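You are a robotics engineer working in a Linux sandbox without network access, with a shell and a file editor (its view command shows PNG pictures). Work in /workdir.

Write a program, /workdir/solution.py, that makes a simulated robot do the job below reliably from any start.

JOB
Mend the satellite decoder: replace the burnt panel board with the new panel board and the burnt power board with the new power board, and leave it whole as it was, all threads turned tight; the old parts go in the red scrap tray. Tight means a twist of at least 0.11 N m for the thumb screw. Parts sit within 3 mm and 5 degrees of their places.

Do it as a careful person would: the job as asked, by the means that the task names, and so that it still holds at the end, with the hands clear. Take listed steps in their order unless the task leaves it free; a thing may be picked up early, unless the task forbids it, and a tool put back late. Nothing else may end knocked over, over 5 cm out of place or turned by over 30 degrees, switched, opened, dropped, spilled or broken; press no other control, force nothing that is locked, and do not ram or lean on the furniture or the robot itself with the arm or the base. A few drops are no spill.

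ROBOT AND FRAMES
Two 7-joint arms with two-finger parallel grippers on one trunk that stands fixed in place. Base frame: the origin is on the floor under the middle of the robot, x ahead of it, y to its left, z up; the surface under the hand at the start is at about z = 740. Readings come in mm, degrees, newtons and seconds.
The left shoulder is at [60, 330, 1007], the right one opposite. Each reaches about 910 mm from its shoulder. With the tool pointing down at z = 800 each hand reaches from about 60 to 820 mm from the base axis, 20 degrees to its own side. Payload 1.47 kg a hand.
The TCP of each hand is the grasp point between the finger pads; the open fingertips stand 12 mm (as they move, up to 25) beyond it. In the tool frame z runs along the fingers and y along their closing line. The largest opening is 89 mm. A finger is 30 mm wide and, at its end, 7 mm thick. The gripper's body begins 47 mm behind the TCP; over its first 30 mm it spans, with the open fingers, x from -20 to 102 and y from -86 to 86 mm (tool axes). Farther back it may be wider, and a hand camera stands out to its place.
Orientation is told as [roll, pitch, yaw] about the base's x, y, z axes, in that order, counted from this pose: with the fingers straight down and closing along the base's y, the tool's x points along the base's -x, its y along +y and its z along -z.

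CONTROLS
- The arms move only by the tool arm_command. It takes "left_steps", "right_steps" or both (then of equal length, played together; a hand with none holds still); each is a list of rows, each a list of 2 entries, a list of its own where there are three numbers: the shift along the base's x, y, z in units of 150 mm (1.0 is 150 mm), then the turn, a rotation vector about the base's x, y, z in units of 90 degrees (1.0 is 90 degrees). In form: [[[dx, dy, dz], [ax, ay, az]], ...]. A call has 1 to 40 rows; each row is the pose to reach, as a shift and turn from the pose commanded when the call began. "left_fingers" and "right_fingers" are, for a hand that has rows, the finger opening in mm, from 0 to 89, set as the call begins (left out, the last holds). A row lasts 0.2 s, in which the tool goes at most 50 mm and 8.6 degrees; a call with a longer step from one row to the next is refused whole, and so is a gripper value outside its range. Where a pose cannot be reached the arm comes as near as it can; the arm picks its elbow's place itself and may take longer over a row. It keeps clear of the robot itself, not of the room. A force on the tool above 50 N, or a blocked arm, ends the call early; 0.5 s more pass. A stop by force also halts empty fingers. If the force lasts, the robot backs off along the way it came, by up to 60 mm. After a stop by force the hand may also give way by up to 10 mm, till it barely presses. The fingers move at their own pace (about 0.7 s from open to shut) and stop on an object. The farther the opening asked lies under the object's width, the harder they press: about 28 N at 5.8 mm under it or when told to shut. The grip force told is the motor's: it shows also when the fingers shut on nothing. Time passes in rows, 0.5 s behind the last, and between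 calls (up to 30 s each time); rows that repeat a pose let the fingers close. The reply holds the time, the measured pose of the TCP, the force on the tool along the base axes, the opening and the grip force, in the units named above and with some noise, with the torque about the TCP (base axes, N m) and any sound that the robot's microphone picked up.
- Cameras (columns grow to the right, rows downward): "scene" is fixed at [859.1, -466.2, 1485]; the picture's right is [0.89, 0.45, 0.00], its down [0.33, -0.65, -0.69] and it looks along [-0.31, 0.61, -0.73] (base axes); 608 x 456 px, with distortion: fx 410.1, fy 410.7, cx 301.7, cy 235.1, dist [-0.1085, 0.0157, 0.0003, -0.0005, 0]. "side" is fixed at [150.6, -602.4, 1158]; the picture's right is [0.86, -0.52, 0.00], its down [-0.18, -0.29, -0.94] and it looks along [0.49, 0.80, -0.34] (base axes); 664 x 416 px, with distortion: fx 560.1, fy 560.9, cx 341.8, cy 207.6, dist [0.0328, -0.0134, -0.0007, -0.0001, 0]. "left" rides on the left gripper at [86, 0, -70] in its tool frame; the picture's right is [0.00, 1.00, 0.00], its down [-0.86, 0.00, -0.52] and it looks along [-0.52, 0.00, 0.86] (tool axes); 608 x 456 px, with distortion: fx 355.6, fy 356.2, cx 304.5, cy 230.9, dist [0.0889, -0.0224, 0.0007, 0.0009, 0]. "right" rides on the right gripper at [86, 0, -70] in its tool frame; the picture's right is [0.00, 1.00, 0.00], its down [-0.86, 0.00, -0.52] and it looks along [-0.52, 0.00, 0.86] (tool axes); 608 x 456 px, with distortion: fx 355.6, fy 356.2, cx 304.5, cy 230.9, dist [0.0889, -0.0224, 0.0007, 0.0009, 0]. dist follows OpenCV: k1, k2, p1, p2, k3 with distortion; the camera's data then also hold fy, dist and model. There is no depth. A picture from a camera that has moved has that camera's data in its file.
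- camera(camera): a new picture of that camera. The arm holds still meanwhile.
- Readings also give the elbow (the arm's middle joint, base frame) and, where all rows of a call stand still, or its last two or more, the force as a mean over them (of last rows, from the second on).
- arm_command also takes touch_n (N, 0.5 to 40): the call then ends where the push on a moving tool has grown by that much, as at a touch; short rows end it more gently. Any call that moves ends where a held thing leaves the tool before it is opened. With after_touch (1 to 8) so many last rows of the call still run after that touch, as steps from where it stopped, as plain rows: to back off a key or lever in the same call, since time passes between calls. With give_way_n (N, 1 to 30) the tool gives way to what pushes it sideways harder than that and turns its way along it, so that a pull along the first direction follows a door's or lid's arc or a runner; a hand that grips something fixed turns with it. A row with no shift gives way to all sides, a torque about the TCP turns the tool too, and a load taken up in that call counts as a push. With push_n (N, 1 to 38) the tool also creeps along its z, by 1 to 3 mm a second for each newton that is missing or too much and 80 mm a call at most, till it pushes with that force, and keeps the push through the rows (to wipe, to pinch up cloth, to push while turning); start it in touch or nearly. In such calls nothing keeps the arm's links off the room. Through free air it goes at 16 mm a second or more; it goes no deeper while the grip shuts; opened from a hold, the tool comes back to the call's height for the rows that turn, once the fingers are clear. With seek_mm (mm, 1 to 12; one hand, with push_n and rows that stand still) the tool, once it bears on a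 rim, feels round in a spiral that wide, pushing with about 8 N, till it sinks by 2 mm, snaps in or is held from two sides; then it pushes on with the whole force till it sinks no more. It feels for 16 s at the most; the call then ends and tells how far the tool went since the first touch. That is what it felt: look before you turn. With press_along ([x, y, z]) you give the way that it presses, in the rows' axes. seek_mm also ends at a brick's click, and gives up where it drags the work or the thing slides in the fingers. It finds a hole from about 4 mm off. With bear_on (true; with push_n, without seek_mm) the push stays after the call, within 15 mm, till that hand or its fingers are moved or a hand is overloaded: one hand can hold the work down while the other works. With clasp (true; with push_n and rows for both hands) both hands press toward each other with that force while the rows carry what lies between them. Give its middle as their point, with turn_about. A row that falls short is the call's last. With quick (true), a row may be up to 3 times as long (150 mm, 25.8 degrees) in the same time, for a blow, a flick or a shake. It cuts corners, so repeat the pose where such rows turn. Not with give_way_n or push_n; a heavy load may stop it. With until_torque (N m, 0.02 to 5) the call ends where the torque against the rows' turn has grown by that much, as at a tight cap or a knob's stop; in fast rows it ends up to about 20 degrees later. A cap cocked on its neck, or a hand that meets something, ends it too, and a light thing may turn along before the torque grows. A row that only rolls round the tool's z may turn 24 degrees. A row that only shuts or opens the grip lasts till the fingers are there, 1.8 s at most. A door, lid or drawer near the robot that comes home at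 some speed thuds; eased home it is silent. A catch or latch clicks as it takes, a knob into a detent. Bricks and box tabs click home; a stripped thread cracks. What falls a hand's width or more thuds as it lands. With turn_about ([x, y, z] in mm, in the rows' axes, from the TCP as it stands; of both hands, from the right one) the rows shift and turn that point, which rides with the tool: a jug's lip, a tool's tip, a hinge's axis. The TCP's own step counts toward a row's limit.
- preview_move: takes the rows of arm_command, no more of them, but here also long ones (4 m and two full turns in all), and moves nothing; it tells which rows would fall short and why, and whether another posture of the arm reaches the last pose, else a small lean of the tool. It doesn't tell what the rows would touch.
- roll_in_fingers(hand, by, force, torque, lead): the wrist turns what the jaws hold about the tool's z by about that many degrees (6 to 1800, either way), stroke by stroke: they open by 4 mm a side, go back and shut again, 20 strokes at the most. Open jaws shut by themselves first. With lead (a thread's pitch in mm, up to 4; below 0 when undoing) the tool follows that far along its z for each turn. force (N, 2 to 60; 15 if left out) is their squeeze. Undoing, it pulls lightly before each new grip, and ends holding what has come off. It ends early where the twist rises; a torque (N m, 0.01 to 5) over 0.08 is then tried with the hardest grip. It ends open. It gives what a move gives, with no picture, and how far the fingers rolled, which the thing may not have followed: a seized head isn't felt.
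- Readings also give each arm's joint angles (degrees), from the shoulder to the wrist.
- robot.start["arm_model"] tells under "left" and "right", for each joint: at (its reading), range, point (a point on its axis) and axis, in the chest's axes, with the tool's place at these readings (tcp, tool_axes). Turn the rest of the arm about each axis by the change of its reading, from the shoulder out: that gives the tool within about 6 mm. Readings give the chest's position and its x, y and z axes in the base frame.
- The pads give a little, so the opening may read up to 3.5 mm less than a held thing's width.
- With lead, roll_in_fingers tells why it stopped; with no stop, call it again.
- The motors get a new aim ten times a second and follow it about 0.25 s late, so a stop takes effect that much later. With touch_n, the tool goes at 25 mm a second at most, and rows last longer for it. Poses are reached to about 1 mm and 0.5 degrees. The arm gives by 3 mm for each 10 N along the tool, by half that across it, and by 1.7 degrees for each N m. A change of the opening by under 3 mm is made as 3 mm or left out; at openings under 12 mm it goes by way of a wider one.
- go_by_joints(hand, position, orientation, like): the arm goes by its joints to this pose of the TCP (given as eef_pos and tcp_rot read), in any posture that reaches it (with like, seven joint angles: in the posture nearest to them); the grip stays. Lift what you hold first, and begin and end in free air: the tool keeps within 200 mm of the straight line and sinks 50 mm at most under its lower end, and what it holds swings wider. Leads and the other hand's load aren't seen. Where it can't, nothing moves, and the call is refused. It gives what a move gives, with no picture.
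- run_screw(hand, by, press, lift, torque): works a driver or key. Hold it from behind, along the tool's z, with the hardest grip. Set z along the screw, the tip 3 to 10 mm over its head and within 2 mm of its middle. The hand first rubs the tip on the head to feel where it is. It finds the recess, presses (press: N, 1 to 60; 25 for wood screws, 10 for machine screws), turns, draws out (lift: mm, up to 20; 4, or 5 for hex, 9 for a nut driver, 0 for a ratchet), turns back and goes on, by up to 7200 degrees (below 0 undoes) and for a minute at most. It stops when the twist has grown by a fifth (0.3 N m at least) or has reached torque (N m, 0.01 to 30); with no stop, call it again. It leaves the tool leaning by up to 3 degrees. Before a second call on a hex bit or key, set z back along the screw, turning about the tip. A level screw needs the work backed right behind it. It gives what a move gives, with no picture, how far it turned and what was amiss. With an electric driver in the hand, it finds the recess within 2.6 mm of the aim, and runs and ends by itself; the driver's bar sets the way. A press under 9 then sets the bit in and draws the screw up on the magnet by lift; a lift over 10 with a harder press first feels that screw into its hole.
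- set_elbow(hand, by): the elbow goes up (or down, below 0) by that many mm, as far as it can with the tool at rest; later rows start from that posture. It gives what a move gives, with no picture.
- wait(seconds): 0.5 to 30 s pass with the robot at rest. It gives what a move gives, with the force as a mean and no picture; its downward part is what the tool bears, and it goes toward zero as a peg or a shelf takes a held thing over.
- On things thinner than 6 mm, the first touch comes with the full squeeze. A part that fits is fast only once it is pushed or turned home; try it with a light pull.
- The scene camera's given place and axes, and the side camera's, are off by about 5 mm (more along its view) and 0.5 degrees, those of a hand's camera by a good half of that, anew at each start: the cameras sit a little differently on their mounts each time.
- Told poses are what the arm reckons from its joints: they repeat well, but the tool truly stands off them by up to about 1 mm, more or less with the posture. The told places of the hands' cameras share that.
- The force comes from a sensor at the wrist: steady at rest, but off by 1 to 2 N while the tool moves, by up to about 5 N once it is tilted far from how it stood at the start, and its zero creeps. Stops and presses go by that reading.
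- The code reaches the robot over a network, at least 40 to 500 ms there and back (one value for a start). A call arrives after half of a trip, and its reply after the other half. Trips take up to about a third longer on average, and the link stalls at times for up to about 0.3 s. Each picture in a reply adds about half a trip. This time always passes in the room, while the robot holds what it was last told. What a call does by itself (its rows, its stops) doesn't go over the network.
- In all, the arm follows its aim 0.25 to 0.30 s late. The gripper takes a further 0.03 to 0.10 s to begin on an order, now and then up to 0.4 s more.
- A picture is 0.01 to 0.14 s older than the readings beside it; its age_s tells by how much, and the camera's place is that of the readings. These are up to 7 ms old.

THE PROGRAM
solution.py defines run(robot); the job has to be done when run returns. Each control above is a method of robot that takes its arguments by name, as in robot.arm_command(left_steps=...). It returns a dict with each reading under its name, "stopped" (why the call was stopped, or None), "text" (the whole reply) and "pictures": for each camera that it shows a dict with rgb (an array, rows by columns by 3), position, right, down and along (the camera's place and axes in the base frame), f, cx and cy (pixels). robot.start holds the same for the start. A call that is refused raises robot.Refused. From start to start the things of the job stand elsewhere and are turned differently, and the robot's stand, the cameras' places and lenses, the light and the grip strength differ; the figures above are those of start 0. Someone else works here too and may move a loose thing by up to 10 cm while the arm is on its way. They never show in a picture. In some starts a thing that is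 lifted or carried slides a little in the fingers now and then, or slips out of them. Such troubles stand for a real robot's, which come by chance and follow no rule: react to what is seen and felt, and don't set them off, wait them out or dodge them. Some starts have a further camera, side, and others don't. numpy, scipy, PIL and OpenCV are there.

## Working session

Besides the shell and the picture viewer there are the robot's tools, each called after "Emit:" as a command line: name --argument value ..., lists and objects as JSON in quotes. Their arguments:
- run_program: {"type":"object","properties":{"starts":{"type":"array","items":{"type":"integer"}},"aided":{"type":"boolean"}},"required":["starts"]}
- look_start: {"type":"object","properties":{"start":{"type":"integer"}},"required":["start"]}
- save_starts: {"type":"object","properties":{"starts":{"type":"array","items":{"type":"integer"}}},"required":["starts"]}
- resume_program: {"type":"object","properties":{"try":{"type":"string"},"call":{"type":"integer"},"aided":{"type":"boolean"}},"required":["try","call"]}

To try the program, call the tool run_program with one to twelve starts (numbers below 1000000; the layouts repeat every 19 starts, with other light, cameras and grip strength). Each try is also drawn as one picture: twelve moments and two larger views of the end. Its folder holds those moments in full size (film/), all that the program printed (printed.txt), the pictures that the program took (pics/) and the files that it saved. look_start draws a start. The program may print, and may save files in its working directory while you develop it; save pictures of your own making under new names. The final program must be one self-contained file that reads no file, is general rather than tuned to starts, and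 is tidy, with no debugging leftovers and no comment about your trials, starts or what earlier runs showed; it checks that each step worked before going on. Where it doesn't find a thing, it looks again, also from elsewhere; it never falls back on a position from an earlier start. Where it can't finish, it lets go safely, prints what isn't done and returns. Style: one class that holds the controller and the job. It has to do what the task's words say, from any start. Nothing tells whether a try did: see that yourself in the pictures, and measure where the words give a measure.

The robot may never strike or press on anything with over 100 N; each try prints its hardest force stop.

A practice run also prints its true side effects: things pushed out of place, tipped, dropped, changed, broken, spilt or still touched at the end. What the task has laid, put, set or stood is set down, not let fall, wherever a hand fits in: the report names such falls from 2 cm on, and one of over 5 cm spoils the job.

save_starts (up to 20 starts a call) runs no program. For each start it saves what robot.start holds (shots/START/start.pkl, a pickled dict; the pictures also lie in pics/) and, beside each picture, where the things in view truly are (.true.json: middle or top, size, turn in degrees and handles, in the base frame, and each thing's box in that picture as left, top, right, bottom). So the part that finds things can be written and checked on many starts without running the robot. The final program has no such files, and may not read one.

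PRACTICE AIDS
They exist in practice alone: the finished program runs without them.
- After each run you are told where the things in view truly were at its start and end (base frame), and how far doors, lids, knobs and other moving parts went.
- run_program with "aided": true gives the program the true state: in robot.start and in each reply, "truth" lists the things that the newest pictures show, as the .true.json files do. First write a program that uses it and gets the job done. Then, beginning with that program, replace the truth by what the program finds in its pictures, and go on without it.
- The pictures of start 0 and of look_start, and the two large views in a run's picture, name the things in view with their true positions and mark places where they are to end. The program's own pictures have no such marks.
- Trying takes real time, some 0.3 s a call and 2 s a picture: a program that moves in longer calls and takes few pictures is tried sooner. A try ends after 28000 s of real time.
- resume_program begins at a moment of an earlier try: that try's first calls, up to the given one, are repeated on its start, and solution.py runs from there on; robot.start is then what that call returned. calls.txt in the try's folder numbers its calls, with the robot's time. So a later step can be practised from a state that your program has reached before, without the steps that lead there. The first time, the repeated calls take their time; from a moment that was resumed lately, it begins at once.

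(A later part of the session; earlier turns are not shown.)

```bash
cd /workdir && cat src/b_vision.py
```

```text
# ---------------------------------------------------------------- measuring

# How far a fit may shift and turn a thing, along and about three axes.
FIXED = (1e-4,) * 6
FLAT = (20, 20, 0.03, 0.02, 0.02, 10)
KNOWN = (0.5, 0.5, 0.3, 0.1, 0.1, 0.2)
SETTLED = (1.5, 1.5, 1, 0.5, 0.5, 0.5)
NUDGED = (20, 20, 0.5, 0.2, 0.2, 10)
LOOSE = (20, 20, 3, 2, 2, 10)
PINCHED = (5, 0.4, 5, 0.5, 5, 0.5)
SAME_ARM = (0.25, 0.25, 0.25, 0.025, 0.025, 0.025)
OTHER_ARM = (2, 2, 2, 0.3, 0.3, 0.3)
MOUNTED = (5, 5, 5, 0.4, 0.4, 0.4)
REACHES = (20, 14, 9, 6, 4, 2.5, 1.5, 1.5, 1.5)  # how far a fit looks for edges, stage by stage
CAMERA = shift(86.3, 0, -70) @ turn(y=-31.1) @ turn(z=90)


def sight(point, distance, yaw, lean=0.0):
    """The pose of a tool whose camera sees a point from this distance, clear of the fingers."""
    return shift(*point) @ turn(z=yaw) @ turn(y=-lean) @ DOWN @ shift(*-apply(CAMERA, (0, -distance / 6, distance)))


def gripper(opening):
    """The gripper's body and its fingers in the tool frame, with a little to spare."""
    tip, inner = 24.3 - 12.3 * (opening / 89) ** 3, opening / 2 - 1
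    boxes = [("any", -24, 104, -inner - 46, inner + 46, -130, -45)]
    for side in (1, -1):
        boxes += [("any", -17, 17, side * inner, side * (inner + 8), tip - 42, tip + 1),
                  ("any", -17, 17, side * inner, side * (inner + 14), tip - 42, tip - 14),
                  ("any", -19, 19, side * inner, side * (inner + 22), tip - 60, tip - 34),
                  ("any", -19, 19, side * inner, side * (inner + 36), tip - 75, tip - 48)]
    return shape(*boxes)


def white_balance(rgb):
    """Gains that take a camera's colour cast away, from a picture that shows mostly the table."""
    pixels = cv2.blur(rgb, (5, 5))[::6, ::6].reshape(-1, 3) + 1.0
    red, green, blue = pixels.T
    pixels = pixels[(red > 1.15 * blue) & (red > 0.95 * green) & (red < 1.6 * green) & (pixels.max(1) < 250)]
    pixels = pixels[pixels[:, 1] >= np.median(pixels[:, 1])]
    gains = PAINTS["table"][0] / np.median(pixels / pixels[:, 1:2], 0)
    return gains / gains[1]


def view_of(picture, gains, mount, opening):
    eye = shift(*picture["position"])
    eye[:3, :3] = Rotation.from_matrix(np.c_[picture["right"], picture["down"], picture["along"]]).as_matrix()
    view = SimpleNamespace(image=(picture["rgb"] * gains).astype(np.float32), eye=eye @ mount, slack=FIXED,
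                           focal=np.array([picture["f"], picture.get("fy", picture["f"])]),
                           centre=np.array([picture["cx"], picture["cy"]]), dist=picture.get("dist", np.zeros(5)))
    clear = np.ones(view.image.shape[:2], np.uint8)
    for corners in gripper(opening).corners[1:]:
        pixels = project(view, apply(eye @ inverse(CAMERA), corners))[0]
        cv2.fillConvexPoly(clear, cv2.convexHull(pixels.astype(np.int32)), 0)
    view.open = cv2.erode(clear, np.ones((9, 9))).astype(np.float32)
    return view


def project(view, points):
    """Pixels and depths of points in the base frame."""
    local = apply(inverse(view.eye), points)
    depth = np.maximum(local[..., 2], 1.0)
    x, y = local[..., 0] / depth, local[..., 1] / depth
    k1, k2, p1, p2, k3 = view.dist
    r = np.minimum(x * x + y * y, 1.5)
    gain = 1 + r * (k1 + r * (k2 + r * k3))
    bent = np.stack([x * gain + 2 * p1 * x * y + p2 * (r + 2 * x * x),
                     y * gain + p1 * (r + 2 * y * y) + 2 * p2 * x * y], -1)
    return np.clip(bent * view.focal + view.centre, -9999, 9999), depth


def sample(image, pixels):
    if not pixels.size:
        return np.zeros(pixels.shape[:2])
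    return cv2.remap(image, pixels.astype(np.float32), None, cv2.INTER_LINEAR)


def cast(origin, targets, things):
    """The paint that each ray meets first, and where (1 is at its target)."""
    ahead, _, up = (targets - origin).T
    on_the_table = origin[0] + ahead * (origin[2] - TABLE) / np.maximum(-up, 1e-6) > TABLE_EDGE
    nearest, paint = np.full(len(targets), np.inf), np.where(on_the_table, PAINT["table"], PAINT["any"])
    for thing in things:
        back = inverse(thing.pose)
        start = apply(back, origin)[..., None, :]
        way = apply(back, targets)[:, None] - start + 1e-9
        a, b = (thing.shape.low - start) / way, (thing.shape.high - start) / way
        enter, leave = np.minimum(a, b).max(2), np.maximum(a, b).min(2)
        enter[(enter > leave) | (enter < 0)] = np.inf
        closer = enter.min(1) < nearest
        nearest[closer] = enter.min(1)[closer]
        paint[closer] = thing.shape.paint[enter.argmin(1)][closer]
    return paint, nearest


def outline(view, thing, things):
    """Points of a thing's edges at which the view shows one paint next to another."""
    eye = view.eye[:3, 3]
    points = apply(thing.pose, thing.shape.points)
    ways = thing.shape.ways @ thing.pose[:3, :3].T
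    pixels, depth = project(view, points)
    keep = sample(view.open, pixels[None])[0] > 0.99
    slant = length(np.cross(ways, unit(points - eye)), axis=1)
    keep &= (slant > 0.25) & (slant * thing.shape.sizes * view.focal[0] / depth > 3.5)
    keep &= cast(eye, points, things)[1] > 1 - 0.3 / depth
    points, ways, depth = points[keep], ways[keep], depth[keep]
    across = unit(np.cross(ways, points - eye))
    step = across * (depth / view.focal[0])[:, None]
    far_a, a, b, far_b = (cast(eye, points + k * step, things)[0] for k in (1.5, 0.1, -0.1, -1.5))
    keep = (a != b) & (a == far_a) & (b == far_b) & (a != PAINT["any"]) & (b != PAINT["any"])
    tone = np.array([np.log(colour) - np.log(colour).mean() + bright for colour, bright in PAINTS.values()])
    back = inverse(thing.pose)
    return SimpleNamespace(points=apply(back, points[keep]), ways=ways[keep] @ back[:3, :3].T,
                           across=across[keep] @ back[:3, :3].T, contrast=unit(tone[a[keep]] - tone[b[keep]]),
                           fine=(a[keep] == PAINT["slot"]) | (b[keep] == PAINT["slot"]))


def edge_gaps(view, pose, edges, reach):
    """How many pixels each edge lies beside its place, how that changes per mm, and which were found."""
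    points = apply(pose, edges.points)
    pixels, depth = project(view, points)
    slopes = np.stack([project(view, points + 0.01 * axis)[0] - pixels for axis in np.eye(3)], 1) / 0.01
    along = unit(np.einsum("ni,nij->nj", edges.ways @ pose[:3, :3].T, slopes) + 1e-9)
    normal = along[:, ::-1] * (1, -1)
    normal *= np.sign(np.einsum("ni,nij,nj->n", edges.across @ pose[:3, :3].T, slopes, normal))[:, None]
    span = np.maximum(reach * view.focal[0] / depth, 3.0)
    steps = np.linspace(-1.4, 1.4, 43)
    line = pixels[:, None] + steps[:, None] * (span[:, None] * normal)[:, None]
    colours = sum(sample(view.image, line + k * along[:, None]) for k in (-2, -1, 0, 1, 2)) / 5
    if reach > 2:
        colours = 100 * np.log(colours + 15)  # so that edges in shadow count as much as lit ones
    rise = 7.5 * ndimage.gaussian_filter1d(np.einsum("nsc,nc->ns", colours, edges.contrast), 3, order=1)
    rise *= sample(view.open, line) > 0.99
    before, here, after = rise[:, 5:-7], rise[:, 6:-6], rise[:, 7:-5]
    peaks = here * (here > before) * (here >= after) * (before != 0) * (after != 0)
    best = np.arange(len(points)), (peaks * (1 - 0.5 * steps[6:-6] ** 2)).argmax(1)
    between = 0.5 * (after[best] - before[best]) / np.maximum(2 * here[best] - before[best] - after[best], 1e-6)
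    gaps = (steps[6:-6][best[1]] + np.clip(between, -1, 1) * (steps[1] - steps[0])) * span
    found = (peaks[best] > 2.5) & (~edges.fine | (reach < 3))
    return gaps, np.einsum("nij,nj->ni", slopes, normal), found, span


def leverage(frame, points, slopes):
    """Pixels per mm and per degree when the points move with a frame, along and about its axes."""
    slopes = slopes @ frame[:3, :3]
    return np.hstack([slopes, np.radians(np.cross(apply(inverse(frame), points), slopes))])


def model(body, pose, slack=FIXED, axes=np.eye(4)):
    return SimpleNamespace(shape=body, pose=pose, slack=slack, axes=axes_of(axes), score=0.0)


def fit(views, things, reaches=REACHES[1:], mount_slack=FIXED):
    """Move things and cameras, each within its slack, till the things' edges lie on the pictures'.

    Sets pose and score (the share of its edges that was found) of each thing and returns the
    correction of the mount that all the views have in common.
    """
    movers = [*things, *views]
    slack = np.concatenate([mover.slack for mover in movers] + [np.broadcast_to(mount_slack, 6)])
    moved, mount, edges = np.zeros(len(slack)), np.eye(4), {}
    for stage, reach in enumerate(reaches):
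        rows, gaps, spans = [np.zeros((0, len(slack)))], [[]], [[]]
        hits = [[] for _ in things]
        frames = [shift(*thing.pose[:3, 3]) @ thing.axes for thing in things]
        for (v, view), (t, thing) in product(enumerate(views, len(things)), enumerate(things)):
            if thing.slack is FIXED:
                continue
            if stage % 3 == 0:
                edges[v, t] = outline(view, thing, things)
            if not len(edges[v, t].points):
                continue
            gap, slopes, found, span = edge_gaps(view, thing.pose, edges[v, t], reach)
            hits[t] += list((found * np.where(np.abs(gap) < 0.4 * span, 1, 0.5))[~edges[v, t].fine])
            points = apply(thing.pose, edges[v, t].points[found])
            row = np.zeros((len(points), len(slack)))
            row[:, 6 * t:6 * t + 6] = leverage(frames[t], points, slopes[found])
            row[:, 6 * v:6 * v + 6] = row[:, -6:] = -leverage(view.eye, points, slopes[found])
            rows.append(row)
            gaps.append(gap[found])
            spans.append(span[found])
        rows, gaps, spans = np.vstack(rows), np.concatenate(gaps), np.concatenate(spans)
        change = np.zeros(len(slack))
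        for width in (1, 0.5, 0.25, 0.15, 0.12):
            weighted = rows.T / (1 + ((gaps - rows @ change) / (width * spans)) ** 2) ** 2
            change = np.linalg.solve(weighted @ rows + np.diag(slack ** -2.0), weighted @ gaps - moved / slack ** 2)
        moved += change
        steps = [shift(*part[:3]) @ turn(*part[3:]) for part in change.reshape(-1, 6)]
        mount = mount @ steps[-1]
        for thing, frame, step, hit in zip(things, frames, steps, hits):
            thing.pose = frame @ step @ inverse(frame) @ thing.pose
            thing.score = sum(hit) / max(len(hit), 16)
        for view, step in zip(views, steps[len(things):]):
            view.eye = view.eye @ steps[-1] @ step
    return mount


# ---------------------------------------------------------------- finding

CELL = 3
CELLS = np.mgrid[150:880:CELL, -540:690:CELL].transpose(1, 2, 0).astype(float)


def painted(view, paint):
    """Where a view shows this paint."""
    red, green, blue = np.moveaxis(cv2.GaussianBlur(view.image, (0, 0), 1) + 2, 2, 0)
    warm, cool, light = np.log(red / green), np.log(blue / green), green / np.percentile(green, 80)
    masks = {"table": (np.abs(warm - 0.13) < 0.065) & (np.abs(cool + 0.37) < 0.11) & (light > 0.3),
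             "grey": (np.abs(warm) < 0.1) & (np.abs(cool + 0.04) < 0.14) & (light < 1.1),
             "green": (warm < -0.25) & (cool < -0.25),
             "yellow": (np.abs(warm - 0.12) < 0.12) & (cool < -0.52),
             "blue": cool > 0.2,
             "red": warm > 0.55,
             "brown": (np.abs(warm - 0.2) < 0.2) & (cool < 0.05) & (light < 0.55)}
    masks["mixed"] = ~masks["table"] & ~masks["red"]
    return masks[paint].astype(np.float32)


def plan(views, paint, height):
    """A map of the table at a height: 1 where the views show the paint, -1 where not, 0 where unseen."""
    votes, seen = 0, 0
    for view in views:
        pixels = project(view, np.insert(CELLS, 2, TABLE + height, 2))[0]
        votes += sample(view.open * (2 * painted(view, paint) - 1), pixels)
        seen += sample(view.open, pixels)
    return votes / np.maximum(seen, 1)


def area(body, pose, margin=0.0, cells=CELLS):
    """The cells of a map that lie under a body or within a margin of it."""
    corners = (apply(pose, body.corners.reshape(-1, 3))[:, :2] - cells[0, 0]) / CELL
    mask = np.zeros(cells.shape[:2], np.uint8)
    hull = cv2.convexHull(np.round(corners[:, ::-1]).astype(np.int32))
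    cv2.polylines(cv2.fillConvexPoly(mask, hull, 1), [hull], True, 1, max(round(2 * margin / CELL), 1))
    return mask > 0


def mean_under(values, body, pose, inner=None, outer=0.0):
    """For a body put at each cell of a map, the map's mean under it, or between two margins round it."""
    reach = CELL * int((length(body.corners, axis=2).max() + length(pose[:2, 3]) + outer) / CELL + 1)
    cells = np.mgrid[-reach:reach + 1:CELL, -reach:reach + 1:CELL].transpose(1, 2, 0)
    stencil = area(body, pose, outer, cells)
    if inner is not None:
        stencil &= ~area(body, pose, inner, cells)
    return cv2.filter2D(values.astype(np.float32), -1, stencil / stencil.sum(), borderType=cv2.BORDER_REPLICATE)


def candidates(views, item, elsewhere):
    """Poses at which a patch of the item's paint and size lies, the likeliest first."""
    found = []
    for rest in item.rests:
        middle = middle_of(item, rest)
        rest = floating(item, shift(*-middle) @ rest, 0)
        paint = np.where(elsewhere, -0.5, plan(views, item.paint, middle_of(item, rest)[2] - TABLE))
        poses = [turn(z=yaw) @ rest for yaw in range(0, 180, 6)]
        matches = np.array([mean_under(paint, item.shape, pose) - mean_under(paint, item.shape, pose, 3, 18)
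                            for pose in poses])
        best = matches.max(0)
        for _ in range(3):
            cell = np.unravel_index(best.argmax(), best.shape)
            if best[cell] > 0.5:
                found.append((best[cell], shift(*CELLS[cell]) @ poses[matches.argmax(0)[cell]]))
            best[length(CELLS - CELLS[cell], axis=2) < 90] = 0
    return [pose for _, pose in sorted(found, key=lambda match: -match[0])]


def speckle(view, item, pose):
    """How much contrast the view shows at those of an item's marks that face it."""
    patch = np.array(list(product(np.linspace(-1, 1, 7), repeat=2))) * item.mark_size @ view.eye[:3, :2].T
    marks, values = apply(pose, item.marks), [0.0]
    for mark in marks[cast(view.eye[:3, 3], marks, [model(shape(item.shape.boxes[0]), pose)])[1] > 0.999]:
        pixels = project(view, mark + patch)[0][None]
        if sample(view.open, pixels).min() > 0.99:
            values.append(np.log(sample(view.image, pixels)[0] + 5).std(0).max())
    return np.mean(values)


def perched(view, item, pose, scenery):
    """A pose on the table, or those higher up that look the same where something else stands there."""
    middle = middle_of(item, pose)
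    if cast(middle + (0, 0, 100), middle[None], scenery)[1] == np.inf:
        return [pose]
    ray = view.eye[:3, 3] - middle
    return [shift(*ray * height / ray[2]) @ pose for height in (0, 8, 16, 28, 40)]


def recognise(view, item, poses, scenery=()):
    """The model that fits the view best, of those that start from these poses, either way round."""
    things, poses = [], [higher for pose in poses for higher in perched(view, item, pose, scenery)]
    for pose, yaw in product(poses, (0, 180)):
        middle = shift(*middle_of(item, pose))
        pose = middle @ turn(z=yaw) @ inverse(middle) @ pose
        loose = model(item.shape, pose, LOOSE)
        fit([view], [loose, *scenery])
        level = shift(*loose.pose[:2, 3], pose[2, 3]) @ turn(z=yaw_of(loose.pose @ inverse(pose))) @ axes_of(pose)
        flat = model(item.shape, level, FLAT)
        fit([view], [flat, *scenery], REACHES[4:])
        things.append(flat if item.level or flat.score > loose.score - 0.05 else loose)
    return max(things, key=lambda thing: thing.score + 2 * speckle(view, item, thing.pose), default=None)
```

```bash
cd /workdir && cat src/c_arm.py && sed -n 1,330p src/d_job.py
```

```text
# ---------------------------------------------------------------- the arms

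def arm_of(start, hand):
    told = start["arm_model"][hand]
    chest, tool = shift(*start["chest position"]), shift(*told["tcp"])
    chest[:3, :3] = Rotation.from_matrix(np.transpose(start["chest axes"])).as_matrix()
    tool[:3, :3] = Rotation.from_matrix(np.transpose(told["tool_axes"])).as_matrix()
    return SimpleNamespace(points=apply(chest, told["point"]), axes=unit(apply(axes_of(chest), told["axis"])),
                           angles=np.array(told["at"]), ends=np.array(told["range"]), tool=chest @ tool)


def forward(arm, angles):
    """The tool's pose at these joint angles, and a point and the direction of each joint's axis."""
    pose, points, axes = np.eye(4), [], []
    for point, axis, angle in zip(arm.points, arm.axes, angles - arm.angles):
        points.append(apply(pose, point))
        axes.append(pose[:3, :3] @ axis)
        joint = turn(*axis * angle)
        joint[:3, 3] = point - apply(joint, point)
        pose = pose @ joint
    return pose @ arm.tool, np.array(points), np.array(axes)


def bearing_of(arm, point):
    return np.degrees(np.arctan2(*(point - arm.points[0])[1::-1]))


def posture(arm, goal):
    """Joint angles, elbow up, that reach a pose of the tool; None where there are none."""
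    bearing = bearing_of(arm, goal[:3, 3]) * arm.axes[0, 2]
    for swivel in (0, 25, -25):
        angles = np.array([bearing, 10, swivel, 90, 0, 80, 0], float)
        pose, _, axes = forward(arm, angles)
        angles[6] = turn_of(goal @ inverse(pose)) @ axes[6]
        for _ in range(20):
            pose, points, axes = forward(arm, angles)
            miss = np.r_[(goal - pose)[:3, 3] / 300, np.radians(turn_of(goal @ inverse(pose)))]
            if length(miss) < 1e-3:
                break
            rates = np.c_[np.cross(axes, pose[:3, 3] - points) / 300, axes].T * (1, 1, 0, 1, 1, 1, 1)
            change = np.degrees(np.linalg.solve(rates.T @ rates + 1e-4 * np.eye(7), rates.T @ miss))
            angles = wrap(angles + change * min(1, 25 / np.abs(change).max()))
        else:
            return None
        if leeway(arm, angles) > 3:
            return angles
    return None


def leeway(arm, angles):
    """By how many degrees a posture stays off the joints' ends and off the stretched elbow."""
    return min((angles - arm.ends[:, 0]).min(), (arm.ends[:, 1] - angles).min(), angles[3] - 15)


def twist(arm, a, b):
    """About how far the tool turns about the vertical on its way from one posture to another."""
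    return (b - a) @ forward(arm, (a + b) / 2)[2][:, 2]


# ---------------------------------------------------------------- the job

HOVER = TABLE + 150  # an empty hand moves freely above this height
CLEAR = 26  # a carried thing passes over small things at this height above the table
BENCH = on_table(450, -20, -90)  # where both hands can work on the decoder
BEHIND = 175  # how far the cover is drawn back to come free of the decoder
STROKE, PITCH = 320, 0.7
TIGHT, FIRM = 0.13, 0.18  # N m: the twist that has to be felt, and the most that a last turn may give
SEEN = 0.65 # the share of a thing's edges that has to show


class Mender:
    """Drives the two arms and does the job. A step that goes wrong raises RuntimeError and is tried again."""

    def __init__(self, robot):
        self.robot, self.reading = robot, robot.start
        self.arms = {hand: arm_of(robot.start, hand) for hand in HANDS}
        self.gains, self.mounts, self.held = {}, {}, {}
        self.case, self.cover = vented("decoder", DECODER), vented("cover", COVER)
        self.plug, self.tray = link_plug(), part("scrap tray", TRAY, level=True)
        self.old_panel = panel_board("burnt panel board", "brown")
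        self.new_panel = panel_board("new panel board", "green")
        self.old_power = power_board("burnt power board", "brown")
        self.new_power = power_board("new power board", "yellow")
        self.parts = [self.case, self.cover, self.plug, self.tray,
                      self.old_panel, self.new_panel, self.old_power, self.new_power]
        for item in (self.cover, self.plug, self.old_panel, self.old_power):
            item.inside = True
        self.home = self.clutter = None
        self.strokes_left = dict.fromkeys(SCREWS, 8)

    # ------------------------------------------------------------ moving

    def tool(self, hand):
        pose = shift(*self.reading[hand + "_eef_pos"])
        pose[:3, :3] = Rotation.from_euler("xyz", self.reading[hand + "_tcp_rot"], degrees=True).as_matrix()
        return pose @ DOWN

    def angles(self, hand):
        return np.array(self.reading[hand + "_joint angles"])

    def opening(self, hand):
        return self.reading[hand + "_grip_width"]

    def load(self, hand):
        return -self.reading[hand + "_wrist_force"][2]

    def command(self, hand, steps, fingers=None, **options):
        """Play steps (a shift and a rotation vector each); returns why the arm stopped early, if it did."""
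        options[hand + "_steps"] = (np.array(steps, float) / [[150], [90]]).tolist()
        if fingers is not None:
            options[hand + "_fingers"] = fingers
        self.reading = self.robot.arm_command(**options)
        return self.reading["stopped"]

    def follow(self, hand, poses, fingers=None, **options):
        start = self.tool(hand)
        steps = [((pose - start)[:3, 3], turn_of(pose @ inverse(start))) for pose in poses]
        return self.command(hand, steps + steps[-1:], fingers, **options)

    def set_fingers(self, hand, opening):
        self.command(hand, np.zeros((1, 2, 3)), opening)

    def move(self, hand, goal, fingers=None, pace=40):
        stopped = self.follow(hand, poses_between(self.tool(hand), goal, pace), fingers)
        require(not stopped, stopped)

    def feel(self, hand, goal, force, pace=4):
        """Move on till the tool is there or touches something; returns how far it stays off."""
        self.follow(hand, poses_between(self.tool(hand), goal, pace), touch_n=force)
        return length((goal - self.tool(hand))[:3, 3])

    def lower(self, hand, goal, force, beyond=5, pace=2.5):
        """Line up over the goal and sink till the tool bears on something; returns its height over the goal."""
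        height = (self.tool(hand) - goal)[2, 3]
        heights = np.linspace(height, -beyond, int(np.clip((height + beyond) / pace + 2, 2, 39)))
        self.follow(hand, [shift(z=z) @ goal for z in heights[1:]], touch_n=force)
        return (self.tool(hand) - goal)[2, 3]

    def rise(self, hand, height=HOVER):
        if self.tool(hand)[2, 3] < height - 5:
            self.move(hand, at_least(height, self.tool(hand)))

    def swing(self, hand, goal):
        angles = posture(self.arms[hand], goal)
        require(angles is not None, f"the {hand} arm cannot reach its goal")
        orientation = Rotation.from_matrix((goal @ DOWN)[:3, :3]).as_euler("xyz", degrees=True)
        self.reading = self.robot.go_by_joints(hand=hand, position=goal[:3, 3].tolist(),
                                               orientation=orientation.tolist(), like=angles.tolist())
        require(not self.reading["stopped"], self.reading["stopped"])

    def travel(self, hand, goal):
        """Go by the joints, well above the table, to a pose up there; higher up if there is no such way."""
        self.rise(hand)
        try:
            self.swing(hand, goal)
        except self.robot.Refused:
            self.rise(hand, HOVER + 70)
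            self.swing(hand, goal @ shift(z=-70))
            self.move(hand, goal)

    def park(self, hand):
        goal = sight((450, 370 * SIDE[hand], TABLE), 455, 45 * SIDE[hand], -18)
        if not close(self.tool(hand), goal, 10, 5):
            self.travel(hand, goal)

    def strain(self, hand, *poses):
        """How awkward it is for a hand to take these poses one after the other."""
        arm, cost = self.arms[hand], 0.0
        before, ease = self.angles(hand), 120
        for pose in poses:
            angles = posture(arm, pose)
            if angles is None:
                return np.inf
            camera = apply(pose, (102, 0, -47))
            cost += max(25 - leeway(arm, angles), 0) + (twist(arm, before, angles) / ease) ** 2
            cost += 0.3 * max(length((camera - BENCH[:3, 3])[:2] / (1, 2)) - 220, 0) + max(TABLE + 60 - camera[2], 0)
            before, ease = angles, 50
        return cost

    # ------------------------------------------------------------ looking

    def view(self, hand):
        picture = self.robot.camera(camera=hand)["pictures"][hand]
        if hand not in self.gains:
            self.gains[hand] = white_balance(picture["rgb"])
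        return view_of(picture, self.gains[hand], self.mounts.get(hand, np.eye(4)), self.opening(hand))

    def look(self, hand, point, distance, yaws=range(0, 360, 30), leans=(0, 20)):
        """Turn a hand's camera on a point; returns whether the arm can do that."""
        goals = [sight(point, distance, yaw, lean) for yaw, lean in product(yaws, leans)]
        costs = [self.strain(hand, goal) + 30 * length(goal[:2, 2]) for goal in goals]
        if min(costs) == np.inf:
            return False
        self.travel(hand, goals[np.argmin(costs)])
        if hand not in self.held and self.opening(hand) < 80:
            self.set_fingers(hand, 89)
        return True

    def survey(self, ahead=450):
        """Pictures of the whole table; notes where it is not bare."""
        views = []
        for hand in HANDS:
            self.park(OTHER[hand])
            self.look(hand, (ahead, 110 * SIDE[hand], TABLE), 455, [10 * SIDE[hand]], [-21])
            views.append(self.view(hand))
            self.park(hand)
            views.append(self.view(hand))
        self.clutter = np.max([plan([view], "table", 0) for view in views], 0) <= 0
        return views

    def where(self, item):
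        return self.case.pose @ item.seat if item.inside else item.pose

    def others(self, item):
        """The other things that are known to lie about."""
        return [other for other in self.parts
                if other is not item and other.pose is not None and not other.inside and other.grip is None]

    def candidates(self, views, item):
        alike = [area(other.shape, other.pose) for other in self.others(item)
                 if other.shape.paint[0] == item.shape.paint[0]]
        return candidates(views, item, np.any(alike, 0))

    def scenery(self, item):
        """Models of the large things against which an item may be seen."""
        return [model(other.shape, other.pose) for other in self.others(item) if other.shape.paint[0] == PAINT["grey"]]

    def hints(self, item):
        """Where to look for a thing: where it was last, then wherever the table shows its like."""
        if item.pose is not None:
            yield floating(item, item.pose, 0)
        for ahead in (450, 380):
            yield from self.candidates(self.survey(ahead), item)[:3]

    def inspect(self, hand, item, pose):
        """Look closely for a thing near this pose; returns whether it is there."""
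        for _ in range(3):
            aim = middle_of(item, pose)
            if not self.look(hand, aim, 330 if item.shape.high.max() > 90 else 235):
                break
            view = self.view(hand)
            thing = recognise(view, item, [pose, *self.candidates([view], item)[:4]], self.scenery(item))
            if thing.score < SEEN:
                break
            pose = thing.pose
            if length(middle_of(item, pose) - aim) < 50:
                item.pose, item.view = pose, view
                return True
        return False

    def find(self, hand, item):
        """Make sure that a thing's pose is known from a close look."""
        item = self.case if item.inside else item
        if item.view is None:
            require(any(self.inspect(hand, item, pose) for pose in self.hints(item)),
                    f"the {item.name} is nowhere to be seen")
            if item is not self.case and close(item.pose, self.case.pose @ item.seat, 3.5, 4):
                self.set_inside(item, item is not self.plug)

    def confirm(self, hand, item):
        """Check from where the hand is that a thing still lies where it was found, and refine its pose."""
        item = self.case if item.inside else item
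        view, thing = self.view(hand), model(item.shape, item.pose, LOOSE)
        if not item.level:
            fit([view, item.view], [thing, *self.scenery(item)], REACHES[2:])
        thing.slack = NUDGED
        fit([view], [thing, *self.scenery(item)])
        require(thing.score > SEEN, f"the {item.name} is not where it was")
        item.pose = thing.pose

    def calibrate(self, hand):
        """Find how a hand's camera sits on its mount, by looking at the decoder from all round."""
        if hand in self.mounts:
            return
        self.park(OTHER[hand])
        self.find(hand, self.case)
        views, point, arm = [], middle_of(self.case, self.case.pose), self.arms[hand]
        for yaw in (30, 120, 240, 330):
            self.look(hand, point, 300, [bearing_of(arm, point) + SIDE[hand] * yaw + off for off in (-20, 0, 20)])
            views.append(self.view(hand))
            views[-1].slack = SAME_ARM
            self.clutter &= plan(views[-1:], "table", 0) <= 0
        thing = model(self.case.shape, floating(self.case, on_table(*self.case.pose[:2, 3], yaw_of(self.case.pose)), 0), FLAT)
        mount = fit(views, [thing], REACHES, MOUNTED)
        require(thing.score > 0.75, "the decoder did not stay in place while it was measured")
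        self.mounts[hand], self.case.pose = mount, thing.pose

    def measure(self, hand, item, thing):
        """Measure a part against the decoder in the pictures of both hands."""
        views = [self.view(hand), self.view(OTHER[hand])]
        views[1].slack = OTHER_ARM
        case = model(shape(*SHELL) if item is self.cover else self.case.shape, self.case.pose, KNOWN)
        scenery = [] if item is self.cover else self.scenery(self.case)
        fit(views, [thing, case, model(gripper(self.opening(hand)), self.tool(hand)), *scenery], REACHES[2:])
        require(case.score > SEEN, "the decoder is not where it was")
        require(thing.score > SEEN, f"the {item.name} is not where it should be")
        self.case.pose, item.pose = case.pose, thing.pose

    def measure_held(self, hand):
        item, tool = self.held[hand], self.tool(hand)
        self.measure(hand, item, model(item.shape, tool @ item.in_hand, PINCHED, tool))
        item.in_hand = inverse(tool) @ item.pose

    # ------------------------------------------------------------ handling

    def set_inside(self, item, inside):
        item.pose, item.inside = self.case.pose @ item.seat, inside
        hidden = [box for other in self.parts if other.inside for box in repainted(other.shape, "any", other.seat[:3, 3])]
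        self.case.shape = DECODER if self.cover.inside else shape(*BASE.boxes, *hidden)
        self.case.paint = "grey" if self.cover.inside else "mixed"

    def has_hold(self, hand):
        return abs(self.opening(hand) - self.held[hand].grip.width) < 1.5 + self.held[hand].grip.width / 20

    def check_hold(self, hand):
        item = self.held[hand]
        item.pose = self.tool(hand) @ item.in_hand
        require(self.has_hold(hand), f"the {hand} hand has no proper hold of the {item.name}")

    def take_hold(self, hand, item, grip):
        self.set_fingers(hand, grip.shut)
        x, _, z = (inverse(self.tool(hand)) @ self.where(item) @ grip.pose)[:3, 3]
        self.held[hand], item.grip, item.in_hand = item, grip, shift(x, 0, z) @ inverse(grip.pose)
        self.check_hold(hand)

    def let_go(self, hand):
        item = self.held.pop(hand)
        item.pose = self.tool(hand) @ item.in_hand
        self.set_fingers(hand, item.grip.opening)
        item.grip = item.view = None
        self.rise(hand)

    def easiest_grip(self, hand, item, goals):
        """The cost and the grip with which a hand best takes a thing to one of these poses."""
        pose, choices = self.where(item), [(np.inf, None)]
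        for grip in item.grips:
            tool = pose @ grip.pose
            if tool[2, 2] < -0.75:
                cost = min(self.strain(hand, tool, goal @ grip.pose) for goal in goals)
                if not grip.upright:
                    fingertips = area(shape(*gripper(grip.opening + 8).boxes[1::4]), tool) & ~area(item.shape, pose, 5)
                    cost += 150 * np.mean(plan([item.view], "table", 4)[fingertips] < 0) + length(grip.pose[:3, 3]) / 2
                choices.append((cost, grip))
        return min(choices, key=lambda choice: choice[0])

    def pick(self, hand, item, goals):
        grip = self.easiest_grip(hand, item, goals)[1]
        require(grip, f"the {hand} hand cannot grip the {item.name} as it lies")
        goal = self.where(item) @ grip.pose
        self.travel(hand, goal @ shift(z=min((HOVER - goal[2, 3]) / goal[2, 2], -100)))
        self.confirm(hand, item)
        goal = self.where(item) @ grip.pose
        self.move(hand, goal @ shift(z=-32), grip.opening, pace=20)
        require(self.feel(hand, goal, 4) < 3, f"something is in the way of the fingers at the {item.name}")
        self.take_hold(hand, item, grip)

    def take_out(self, hand):
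        """Draw the held part out of the decoder."""
        item = self.held[hand]
        self.move(hand, shift(z=12) @ self.tool(hand), pace=3)
        self.check_hold(hand)
        self.set_inside(item, False)

    def skimming(self, item, pose, margin):
        """The pose at the height at which a carried thing just clears what lies about there."""
        near = area(item.shape, pose, margin)
        tops = [corners_of(other, other.pose)[:, 2].max() - TABLE + 9 for other in self.others(item)
                if (near & area(other.shape, other.pose)).any()]
        return floating(item, pose, max([CLEAR, *tops]))

    def carry(self, hand, pose):
        """Bring what a hand holds over this pose, no higher than it has to go."""
        item, arm, start = self.held[hand], self.arms[hand], self.tool(hand)
        pace = max(length((pose - item.pose)[:3, 3]) / 20, 8)
        path = [self.skimming(item, step @ item.in_hand, pace + 10) @ inverse(item.in_hand)
                for step in (start, *poses_between(start, pose @ inverse(item.in_hand), pace))]
        path[0] = at_least(start[2, 3], path[0])
        path = [at_least(max(other[2, 3] - 25 * abs(n - m) for m, other in enumerate(path)), step)
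                for n, step in enumerate(path)]
        angles = posture(arm, path[-1])
        require(angles is not None, f"the {hand} arm cannot bring the {item.name} to its goal")
        if path[0][2, 3] > start[2, 3] + 1:
            self.move(hand, path[0], pace=15)
        if abs(twist(arm, self.angles(hand), angles)) < 155:
            self.follow(hand, path[1:])
            self.check_hold(hand)
        if not close(self.tool(hand), path[-1], 8, 3):
```

```bash
cd /workdir && sed -n 330,660p src/d_job.py
```

```text
        if not close(self.tool(hand), path[-1], 8, 3):
            self.travel(hand, at_least(HOVER + 20, path[-1]))
            self.move(hand, path[-1])
        self.check_hold(hand)

    def set_down(self, hand, pose, leeway=5):
        item = self.held[hand]
        goal = pose @ inverse(item.in_hand)
        if self.tool(hand)[2, 3] > goal[2, 3] + 45:
            self.move(hand, shift(z=35) @ goal)
        height = self.lower(hand, goal, max(self.load(hand), 0) + 2.5, beyond=8, pace=4)
        self.check_hold(hand)
        require(height < leeway, f"the {item.name} has come down on something")
        self.let_go(hand)

    def slide_cover(self, hand, back):
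        """Move the held cover along the decoder, low enough that a fall would not throw its screws out."""
        behind = self.skimming(self.cover, self.case.pose @ shift(y=BEHIND), 8)
        self.move(hand, behind @ shift(y=back - BEHIND) @ inverse(self.cover.in_hand), pace=12)
        self.check_hold(hand)

    def free_spot(self, item, wanted, margin=45, reach=150, room=None):
        """The pose near the wanted one at which a thing, and any room that it needs, has the table to itself."""
        taken = ndimage.binary_opening(self.clutter & ~area(DECODER, self.home, 15) & ~area(DECODER, self.case.pose, 15))
        for other in self.others(item):
            taken |= area(other.shape, other.pose)
        away = length(CELLS - wanted[:2, 3], axis=2)
        under, around, beside = (mean_under(taken, body, axes_of(wanted), outer=rim)
                                 for body, rim in ((item.shape, 3), (item.shape, margin), (room or item.shape, 10)))
        cost = away + 1e5 * under + 4000 * around + 130 * (beside > 0.001)
        cell = np.unravel_index(np.where(away < reach, cost, np.inf).argmin(), away.shape)
        return floating(item, wanted if away[cell] < CELL else shift(*CELLS[cell] - wanted[:2, 3]) @ wanted, 0)

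    def snap_in(self, hand):
        """Push the held plug home; returns whether it is fast, by its snap or else by a light pull."""
        self.lower(hand, self.tool(hand), 20, beyond=20, pace=2)
        if "snap" in self.reading["text"]:
            return True
        home = self.tool(hand)
        self.move(hand, shift(z=6) @ home, pace=2)
        return self.load(hand) > 2 and self.lower(hand, home, 6) < 3

    def line_up(self, hand):
        """Bring the held part over its place in the decoder, and the other hand's camera to where it sees that."""
        item, watcher = self.held[hand], OTHER[hand]
        if item is self.cover:
            self.carry(hand, self.case.pose @ shift(y=BEHIND))
            self.look(watcher, apply(self.case.pose, (-100, 60, 30)), 350, [-45, -60], [22])
            for back in (BEHIND - 15, BEHIND - 55, 3):
                self.measure_held(hand)
                self.slide_cover(hand, back)
        else:
            self.carry(hand, self.case.pose @ item.seat)
            self.look(watcher, apply(self.case.pose @ item.seat, (0, 0, 20)), 350,
                      [180 + SIDE[watcher] * yaw for yaw in (45, 60)], [33])
            self.measure_held(hand)

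    def seat(self, hand):
        """Put the held part into its place in the decoder, while the other hand watches."""
        item = self.held[hand]
        self.line_up(hand)
        for aside in ((0, 0), (0, 0), (0.8, 0.8), (-0.8, 0.8), (0.8, -0.8), (-0.8, -0.8)):
            self.move(hand, self.case.pose @ shift(z=item.entry + 7) @ item.seat @ inverse(item.in_hand), pace=15)
            self.measure_held(hand)
            height = self.lower(hand, self.case.pose @ shift(*aside) @ item.seat @ inverse(item.in_hand), 3.5)
            self.check_hold(hand)
            if (height < item.entry - 1 and self.snap_in(hand)) if item is self.plug else height < 2.7:
                break
            self.move(hand, shift(z=item.entry + 12 - height) @ self.tool(hand), pace=8)
        else:
            raise RuntimeError(f"the {item.name} does not go in")
        self.let_go(hand)
        self.measure(hand, item, model(item.shape, self.case.pose @ item.seat, SETTLED))
        require(close(item.pose, self.case.pose @ item.seat, 3, 4), f"the {item.name} does not sit right")
        self.set_inside(item, True)

    def hand_over(self, giver, poses):
        """Pass a board that is held by its edges to the other hand, which takes it by its top."""
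        item, taker = self.held[giver], OTHER[giver]
        edges = item.grip
        top = min((grip for grip in item.grips if grip.upright), key=lambda grip: grip.pose[:3, 0] @ edges.pose[:3, 0])
        self.carry(giver, min(poses, key=lambda pose: self.strain(giver, pose @ edges.pose) + self.strain(
            taker, pose @ top.pose, self.case.pose @ item.seat @ top.pose)))
        self.set_fingers(taker, 24)
        self.travel(taker, item.pose @ top.pose @ shift(z=-90))
        views = [self.view(taker), self.view(giver)]
        views[1].slack = OTHER_ARM
        thing = model(item.shape, item.pose, np.add(PINCHED, 1), self.tool(giver))
        fit(views, [thing, *[model(gripper(self.opening(hand)), self.tool(hand)) for hand in HANDS]], REACHES[2:])
        require(thing.score > SEEN, f"the {item.name} has shifted in the fingers")
        item.pose = thing.pose
        self.move(taker, item.pose @ top.pose @ shift(z=-20), pace=20)
        require(self.feel(taker, item.pose @ top.pose, 5) < 3, f"the fingers have run into the {item.name}")
        self.set_fingers(taker, top.shut)
        require(abs(self.opening(taker) - top.width) < 1.6, f"the {taker} hand has missed the {item.name}'s edge")
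        self.held[taker], item.grip, item.in_hand = self.held.pop(giver), top, inverse(top.pose)
        self.set_fingers(giver, edges.opening)
        self.move(giver, self.tool(giver) @ shift(z=-80))
        self.park(giver)
        self.check_hold(taker)

    # ------------------------------------------------------------ the thumb screws

    def reach_screw(self, hand, screw, way):
        """Put the open fingers round a screw's head, with the wrist wound up for a stroke."""
        self.park(OTHER[hand])
        self.find(hand, self.case)
        grip = (*screw, SCREW_TOP + 14)
        wound = turn(z=bearing_of(self.arms[hand], apply(self.case.pose, grip)) + 180 - way * STROKE / 2) @ DOWN
        self.travel(hand, shift(*apply(self.case.pose, grip) + (0, 0, 130)) @ wound)
        self.confirm(hand, self.case)
        goal = shift(*apply(self.case.pose, grip)) @ wound
        self.move(hand, shift(z=24) @ goal, 28, pace=30)
        require(self.feel(hand, goal, 4) < 3, "something is in the way of the fingers at the screw")

    def stroke(self, hand, way, fingers, **options):
        """Set the fingers, then turn along the thread: 1 undoes, -1 does up."""
        shares = way * np.clip(np.arange(-3, 15) / 14, 0, 1)
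        stopped = self.command(hand, [((0, 0, k * PITCH * STROKE / 360), (0, 0, k * STROKE)) for k in shares],
                               fingers, **options)
        require(options or not stopped, stopped)
        require(fingers or abs(self.opening(hand) - 16) < 3, "the screw's head is not between the fingers")
        return stopped

    def unscrew(self, hand, screw):
        self.reach_screw(hand, screw, 1)
        while self.strokes_left[screw]:
            self.stroke(hand, 1, 0)
            self.strokes_left[screw] -= 1
            if self.strokes_left[screw]:
                self.stroke(hand, -1, 28)
        self.set_fingers(hand, 28)

    def roll(self, hand, by, torque):
        """Do up a screw with the hardest grip; returns whether the twist has risen to this torque."""
        self.reading = self.robot.roll_in_fingers(hand=hand, by=by, torque=torque, lead=PITCH)
        return "rose to the torque" in self.reading["text"]

    def tighten(self, screw, hand="right"):
        self.reach_screw(hand, screw, -1)
        for _ in range(9):
            if self.stroke(hand, -1, 0, until_torque=0.08):
                break
            self.stroke(hand, 1, 28)
        require(any(self.roll(hand, 720, TIGHT) for _ in range(3)), "the screw has not come tight")
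        self.roll(hand, 30, FIRM)

    # ------------------------------------------------------------ the steps

    def look_round(self):
        views = self.survey()
        for item in (self.case, self.tray, self.new_panel, self.new_power):
            item.pose = next(iter(self.candidates(views, item)), None)
        require(self.case.pose is not None, "no decoder is to be seen")

    def move_decoder(self, wanted, *leeway):
        hand = min(HANDS, key=lambda hand: self.easiest_grip(hand, self.case, [wanted])[0])
        self.calibrate(hand)
        self.find(hand, self.case)
        if self.home is None:
            self.home = self.case.pose
        goal = self.free_spot(self.case, wanted, *leeway)
        self.pick(hand, self.case, [goal])
        self.carry(hand, goal)
        self.set_down(hand, goal)
        self.find(hand, self.case)
        require(close(self.case.pose, goal, 8, 5), "the decoder does not stand where it was put")

    def fetch_decoder(self):
        self.move_decoder(BENCH, 45, 150, shape(*DECODER.boxes, *repainted(COVER, "any", (0, BEHIND, 0))))

    def return_decoder(self):
        self.survey()
        self.move_decoder(self.home, 0, 40)

    def cover_spot(self):
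        return self.free_spot(self.cover, self.case.pose @ shift(y=BEHIND), 5, 400)

    def take_cover_off(self, hand="right"):
        self.park(OTHER[hand])
        for screw in SCREWS:
            if self.strokes_left[screw]:
                self.unscrew(hand, screw)
        self.find(hand, self.cover)
        self.pick(hand, self.cover, [self.cover_spot()])
        if self.cover.inside:
            start = self.tool(hand)
            self.move(hand, shift(z=8) @ start, pace=3)
            if self.load(hand) > 3.8:
                self.lower(hand, start, 8)
                self.strokes_left = dict.fromkeys(SCREWS, 3)
                raise RuntimeError("a screw still holds the cover")
            self.set_inside(self.cover, False)
            for back in (2, BEHIND):
                self.slide_cover(hand, back)
        self.carry(hand, self.cover_spot())
        self.set_down(hand, self.cover_spot())
        self.case.view = None

    def pull_plug(self, hand="right"):
        helper = OTHER[hand]
        self.find(hand, self.case)
        self.find(hand, self.plug)
        spot = self.free_spot(self.plug, on_table(490, -240, -90))
        self.pick(hand, self.plug, [spot])
        if self.plug.inside:
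            press = self.case.pose @ shift(-57, 17, 37.6) @ turn(z=90) @ turn(x=-35) @ DOWN @ shift(z=-24)
            press = min((press, press @ turn(z=180)), key=lambda pose: self.strain(helper, pose))
            self.travel(helper, press @ shift(z=-100))
            self.move(helper, shift(z=12) @ press, 0, pace=20)
            require(abs(self.lower(helper, press, 5)) < 6, "the decoder is not under the hand that holds it down")
            self.move(helper, shift(z=-6) @ self.tool(helper), pace=2)
            self.take_out(hand)
            self.move(helper, shift(z=30) @ self.tool(helper) @ shift(z=-80))
            self.park(helper)
        self.carry(hand, spot)
        self.set_down(hand, spot)

    def bare_floor(self, view):
        """The cells of the tray's floor on which nothing lies."""
        return area(TRAY_FLOOR, self.tray.pose) & (plan([view], "red", 4) >= 0)

    def scrap(self, item, hand="right"):
        self.park(OTHER[hand])
        self.find(hand, self.tray)
        self.find(hand, item)
        pose = self.where(item)
        if (np.abs(middle_of(item, inverse(self.tray.pose) @ pose)) < (85, 55, 25)).all():
            return
        bare = self.bare_floor(self.tray.view)
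        lying = turn(z=-yaw_of(pose)) @ shift(*-middle_of(item, pose)) @ pose
        places = [floating(item, self.tray.pose @ shift(x, y) @ turn(z=yaw) @ lying, 4)
                  for x, y, yaw in product((-50, -20, 20, 50), (-30, 30), range(0, 360, 90))]
        places = [place for place in places
                  if (np.abs(corners_of(item, inverse(self.tray.pose) @ place))[:, :2] < (88, 58)).all()]
        self.pick(hand, item, places)
        if item.inside:
            self.take_out(hand)
        place = min(places, key=lambda place: self.strain(hand, place @ item.grip.pose)
                    - 40 * bare[area(item.shape, place, 4)].mean())
        self.carry(hand, place)
        around = area(item.shape, place, 40) & area(TRAY_FLOOR, self.tray.pose) & bare
        require(self.bare_floor(self.view(hand))[around].mean() > 0.6, "the tray is not where it was")
        self.set_down(hand, place, leeway=20)
        self.tray.view = None
        self.find(hand, self.tray)
        require(self.bare_floor(self.tray.view).sum() < bare.sum() - 60, f"the {item.name} is not in the tray")

    def put_in(self, item, hand):
        self.park(OTHER[hand])
        self.find(hand, item)
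        if item.inside:
            return
        if not (area(item.shape, item.pose) & area(self.case.shape, self.case.pose)).any():
            if item is self.cover:
                self.case.view = None  # the cover will hide the decoder, so this hand measures it beforehand
            self.find(hand, self.case)
        if item is self.new_panel and item.pose[2, 2] < 0.75:
            face = 0 if item.pose[2, 1] > 0 else 180
            poses = [floating(item, on_table(420, 170, yaw) @ turn(x=45) @ turn(z=face), 62)
                     for yaw in range(-60, 61, 15)]
            self.pick(hand, item, poses)
            self.hand_over(hand, poses)
            self.seat(OTHER[hand])
        else:
            self.pick(hand, item, [self.case.pose @ item.seat])
            self.seat(hand)

    def clear_hands(self):
        """Put down what the hands hold, draw them back, and take no thing's place for granted any more."""
        for hand in sorted(HANDS, key=lambda hand: hand in self.held):
            item = self.held.get(hand)
            if item is None:
                self.set_fingers(hand, min(self.opening(hand) + 14, 89))
                if self.tool(hand)[2, 3] < HOVER - 5:
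                    self.move(hand, self.tool(hand) @ shift(z=-60))
            elif item.inside or not self.has_hold(hand):
                self.let_go(hand)
            else:
                level = turn(z=yaw_of(self.tool(hand) @ DOWN)) @ DOWN @ item.in_hand
                near = item.pose[:2, 3] if item is self.case else (400, 260 * SIDE[hand])
                spot = self.cover_spot() if item is self.cover else self.free_spot(item, shift(*near) @ axes_of(level), 30)
                self.carry(hand, spot)
                self.set_down(hand, spot, leeway=np.inf)
            self.park(hand)
        for item in self.parts:
            item.view = None

    def steps(self):
        return [("find the decoder", self.look_round),
                ("bring the decoder within reach of both hands", self.fetch_decoder),
                *[(f"set up the {hand} camera", self.calibrate, hand) for hand in HANDS],
                ("take the cover off", self.take_cover_off),
                ("pull the link plug", self.pull_plug),
                ("put the burnt panel board in the tray", self.scrap, self.old_panel),
                ("fit the new panel board", self.put_in, self.new_panel, "left"),
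                ("put the link plug back", self.put_in, self.plug, "right"),
                ("put the burnt power board in the tray", self.scrap, self.old_power),
                ("fit the new power board", self.put_in, self.new_power, "left"),
                ("put the cover back", self.put_in, self.cover, "right"),
                *[(f"tighten thumb screw {number}", self.tighten, screw) for number, screw in enumerate(SCREWS, 1)],
                ("put the decoder back where it stood", self.return_decoder),
                ("draw the hands clear", self.clear_hands)]

    def attempt(self, name, action, *arguments):
        try:
            action(*arguments)
            return True
        except (RuntimeError, self.robot.Refused) as trouble:
            print(f"Trying to {name}: {trouble}")
            return False

    def mend(self):
        steps = self.steps()
        for done, step in enumerate(steps):
            for _ in range(5):
                if self.attempt(*step):
                    break
                self.attempt("draw the hands clear", self.clear_hands)
            else:
                print("Not done:", "; ".join(name for name, *_ in steps[done:]))
                return
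        print("The decoder is mended.")


def run(robot):
    Mender(robot).mend()
```

```bash
cd /workdir && cat dev/lg build.py && ls dev runs | head -150 && cat runs/028_start33/printed.txt | head -40; cat runs/028_start34/printed.txt | head
```

```text
#!/bin/bash
# lg RUN_startS FROM TO [exclude regex]
awk -v a=$2 -v b=$3 '{ if ($1 ~ /^[0-9]+$/) n=$1; if (n>=a && n<=b) print }' /workdir/runs/$1/log.txt | grep -vE " pic |${4:-XXXX}" | sed -E 's/[a-z_]+>([a-z_]+>[a-z_]+ )/\1/; s/\.0([,)])/\1/g; s/  +/ /g' | cut -c1-${W:-170}
"""build.py final | dev [troubles=N] [last=K] [resume=RUN:CALL]"""
import sys,glob,base64,pickle,zlib
src=''.join(open(f).read() for f in sorted(glob.glob('/workdir/src/*.py')))
if sys.argv[1]=='dev':
    o=dict(a.split('=') for a in sys.argv[2:]); st=None; first=0
    if 'resume' in o:
        r,first=o['resume'].split(':'); s=pickle.loads(zlib.decompress(open(f'/workdir/runs/{r}/state_{first}.pkl','rb').read()))
        for p in s['parts']: p.view=None
        s['reading']={k:v for k,v in s['reading'].items() if k not in('pictures','truth')}
        st=base64.b64encode(zlib.compress(pickle.dumps(s))).decode()
    src+=f"\nTROUBLES, LAST, FIRST = {o.get('troubles',99)}, {o.get('last')}, {first}\nSTATE = {st!r}\n"+open('/workdir/dev/wrap.py').read()
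    if 'extra' in o: src+=open(o['extra']).read()
import dis,builtins
code=compile(src,'solution.py','exec'); G={}; import os; cwd=os.getcwd(); os.chdir('/tmp'); exec(code,G); os.chdir(cwd)
def walk(c):
    for i in dis.get_instructions(c):
        if i.opname=='LOAD_GLOBAL' and i.argval not in G and not hasattr(builtins,i.argval) and i.argval!='SPY': raise SystemExit(f'UNDEFINED {i.argval} in {c.co_name}')
    for k in c.co_consts:
        if hasattr(k,'co_code'): walk(k)
walk(code); import re
for n in set(re.findall(r'self\.(\w+)\(',src)):
    if not hasattr(G['Mender'],n): raise SystemExit('UNDEFINED self.'+n)
pass; open('/workdir/solution.py','w').write(src)
dev:
ba.py
base.py
e1.py
e10.py
e11.py
e12.py
e13.py
e14.py
e2.py
e3.py
e4.py
e5.py
e6.py
e7.py
e8.py
e9.py
ed.py
lg
m.py
maps.pkl
q3.py
rel.py
rel2.py
show.py
slips
t.py
t1.py
t10.py
t11.py
t2.py
t20.py
t21.py
t22.py
t23.py
t3.py
t4.py
t5.py
t6.py
t7.py
t8.py
t9.py
t9b.py
u.py
vt.py
wrap.py
x1.py
x2.py
x3.py
zoom.py

runs:
002_start0
003_start1
004_start1
005_start1
006_start1
007_start1
008_start1
009_start1
010_start1
011_start1
012_start1
013_start1
014_start0
014_start1
014_start10
014_start11
014_start2
014_start3
014_start4
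014_start5
014_start6
014_start7
014_start8
014_start9
015_start12
015_start13
015_start14
015_start15
015_start16
015_start17
015_start18
016_start0
016_start18
016_start3
016_start5
017_start0
017_start18
017_start3
017_start5
018_start1
018_start2
018_start4
018_start6
019_start2
019_start4
019_start7
019_start8
020_start7
021_start7
022_start7
023_start10
023_start11
023_start12
023_start13
023_start14
023_start15
023_start16
023_start9
024_start7
025_start7
026_start12
026_start14
026_start19
026_start20
026_start21
026_start22
026_start23
026_start24
026_start25
026_start26
026_start27
026_start28
027_start12
027_start19
027_start20
027_start22
027_start25
027_start27
027_start33
027_start34
028_start12
028_start19
028_start20
028_start22
028_start25
028_start27
028_start33
028_start34
Trying to put the cover back: the decoder is not where it was
Trying to put the cover back: the decoder is not where it was
Trying to put the cover back: the decoder is not where it was
Trying to put the cover back: the decoder is not where it was
Trying to put the cover back: the decoder is not where it was
Not done: put the cover back; tighten thumb screw 1; tighten thumb screw 2; put the decoder back where it stood; draw the hands clear
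clock 774.6 calls 395
Trying to put the cover back: the decoder is not where it was
Trying to put the cover back: the decoder is not where it was
The decoder is mended.
clock 939.4 calls 396
```

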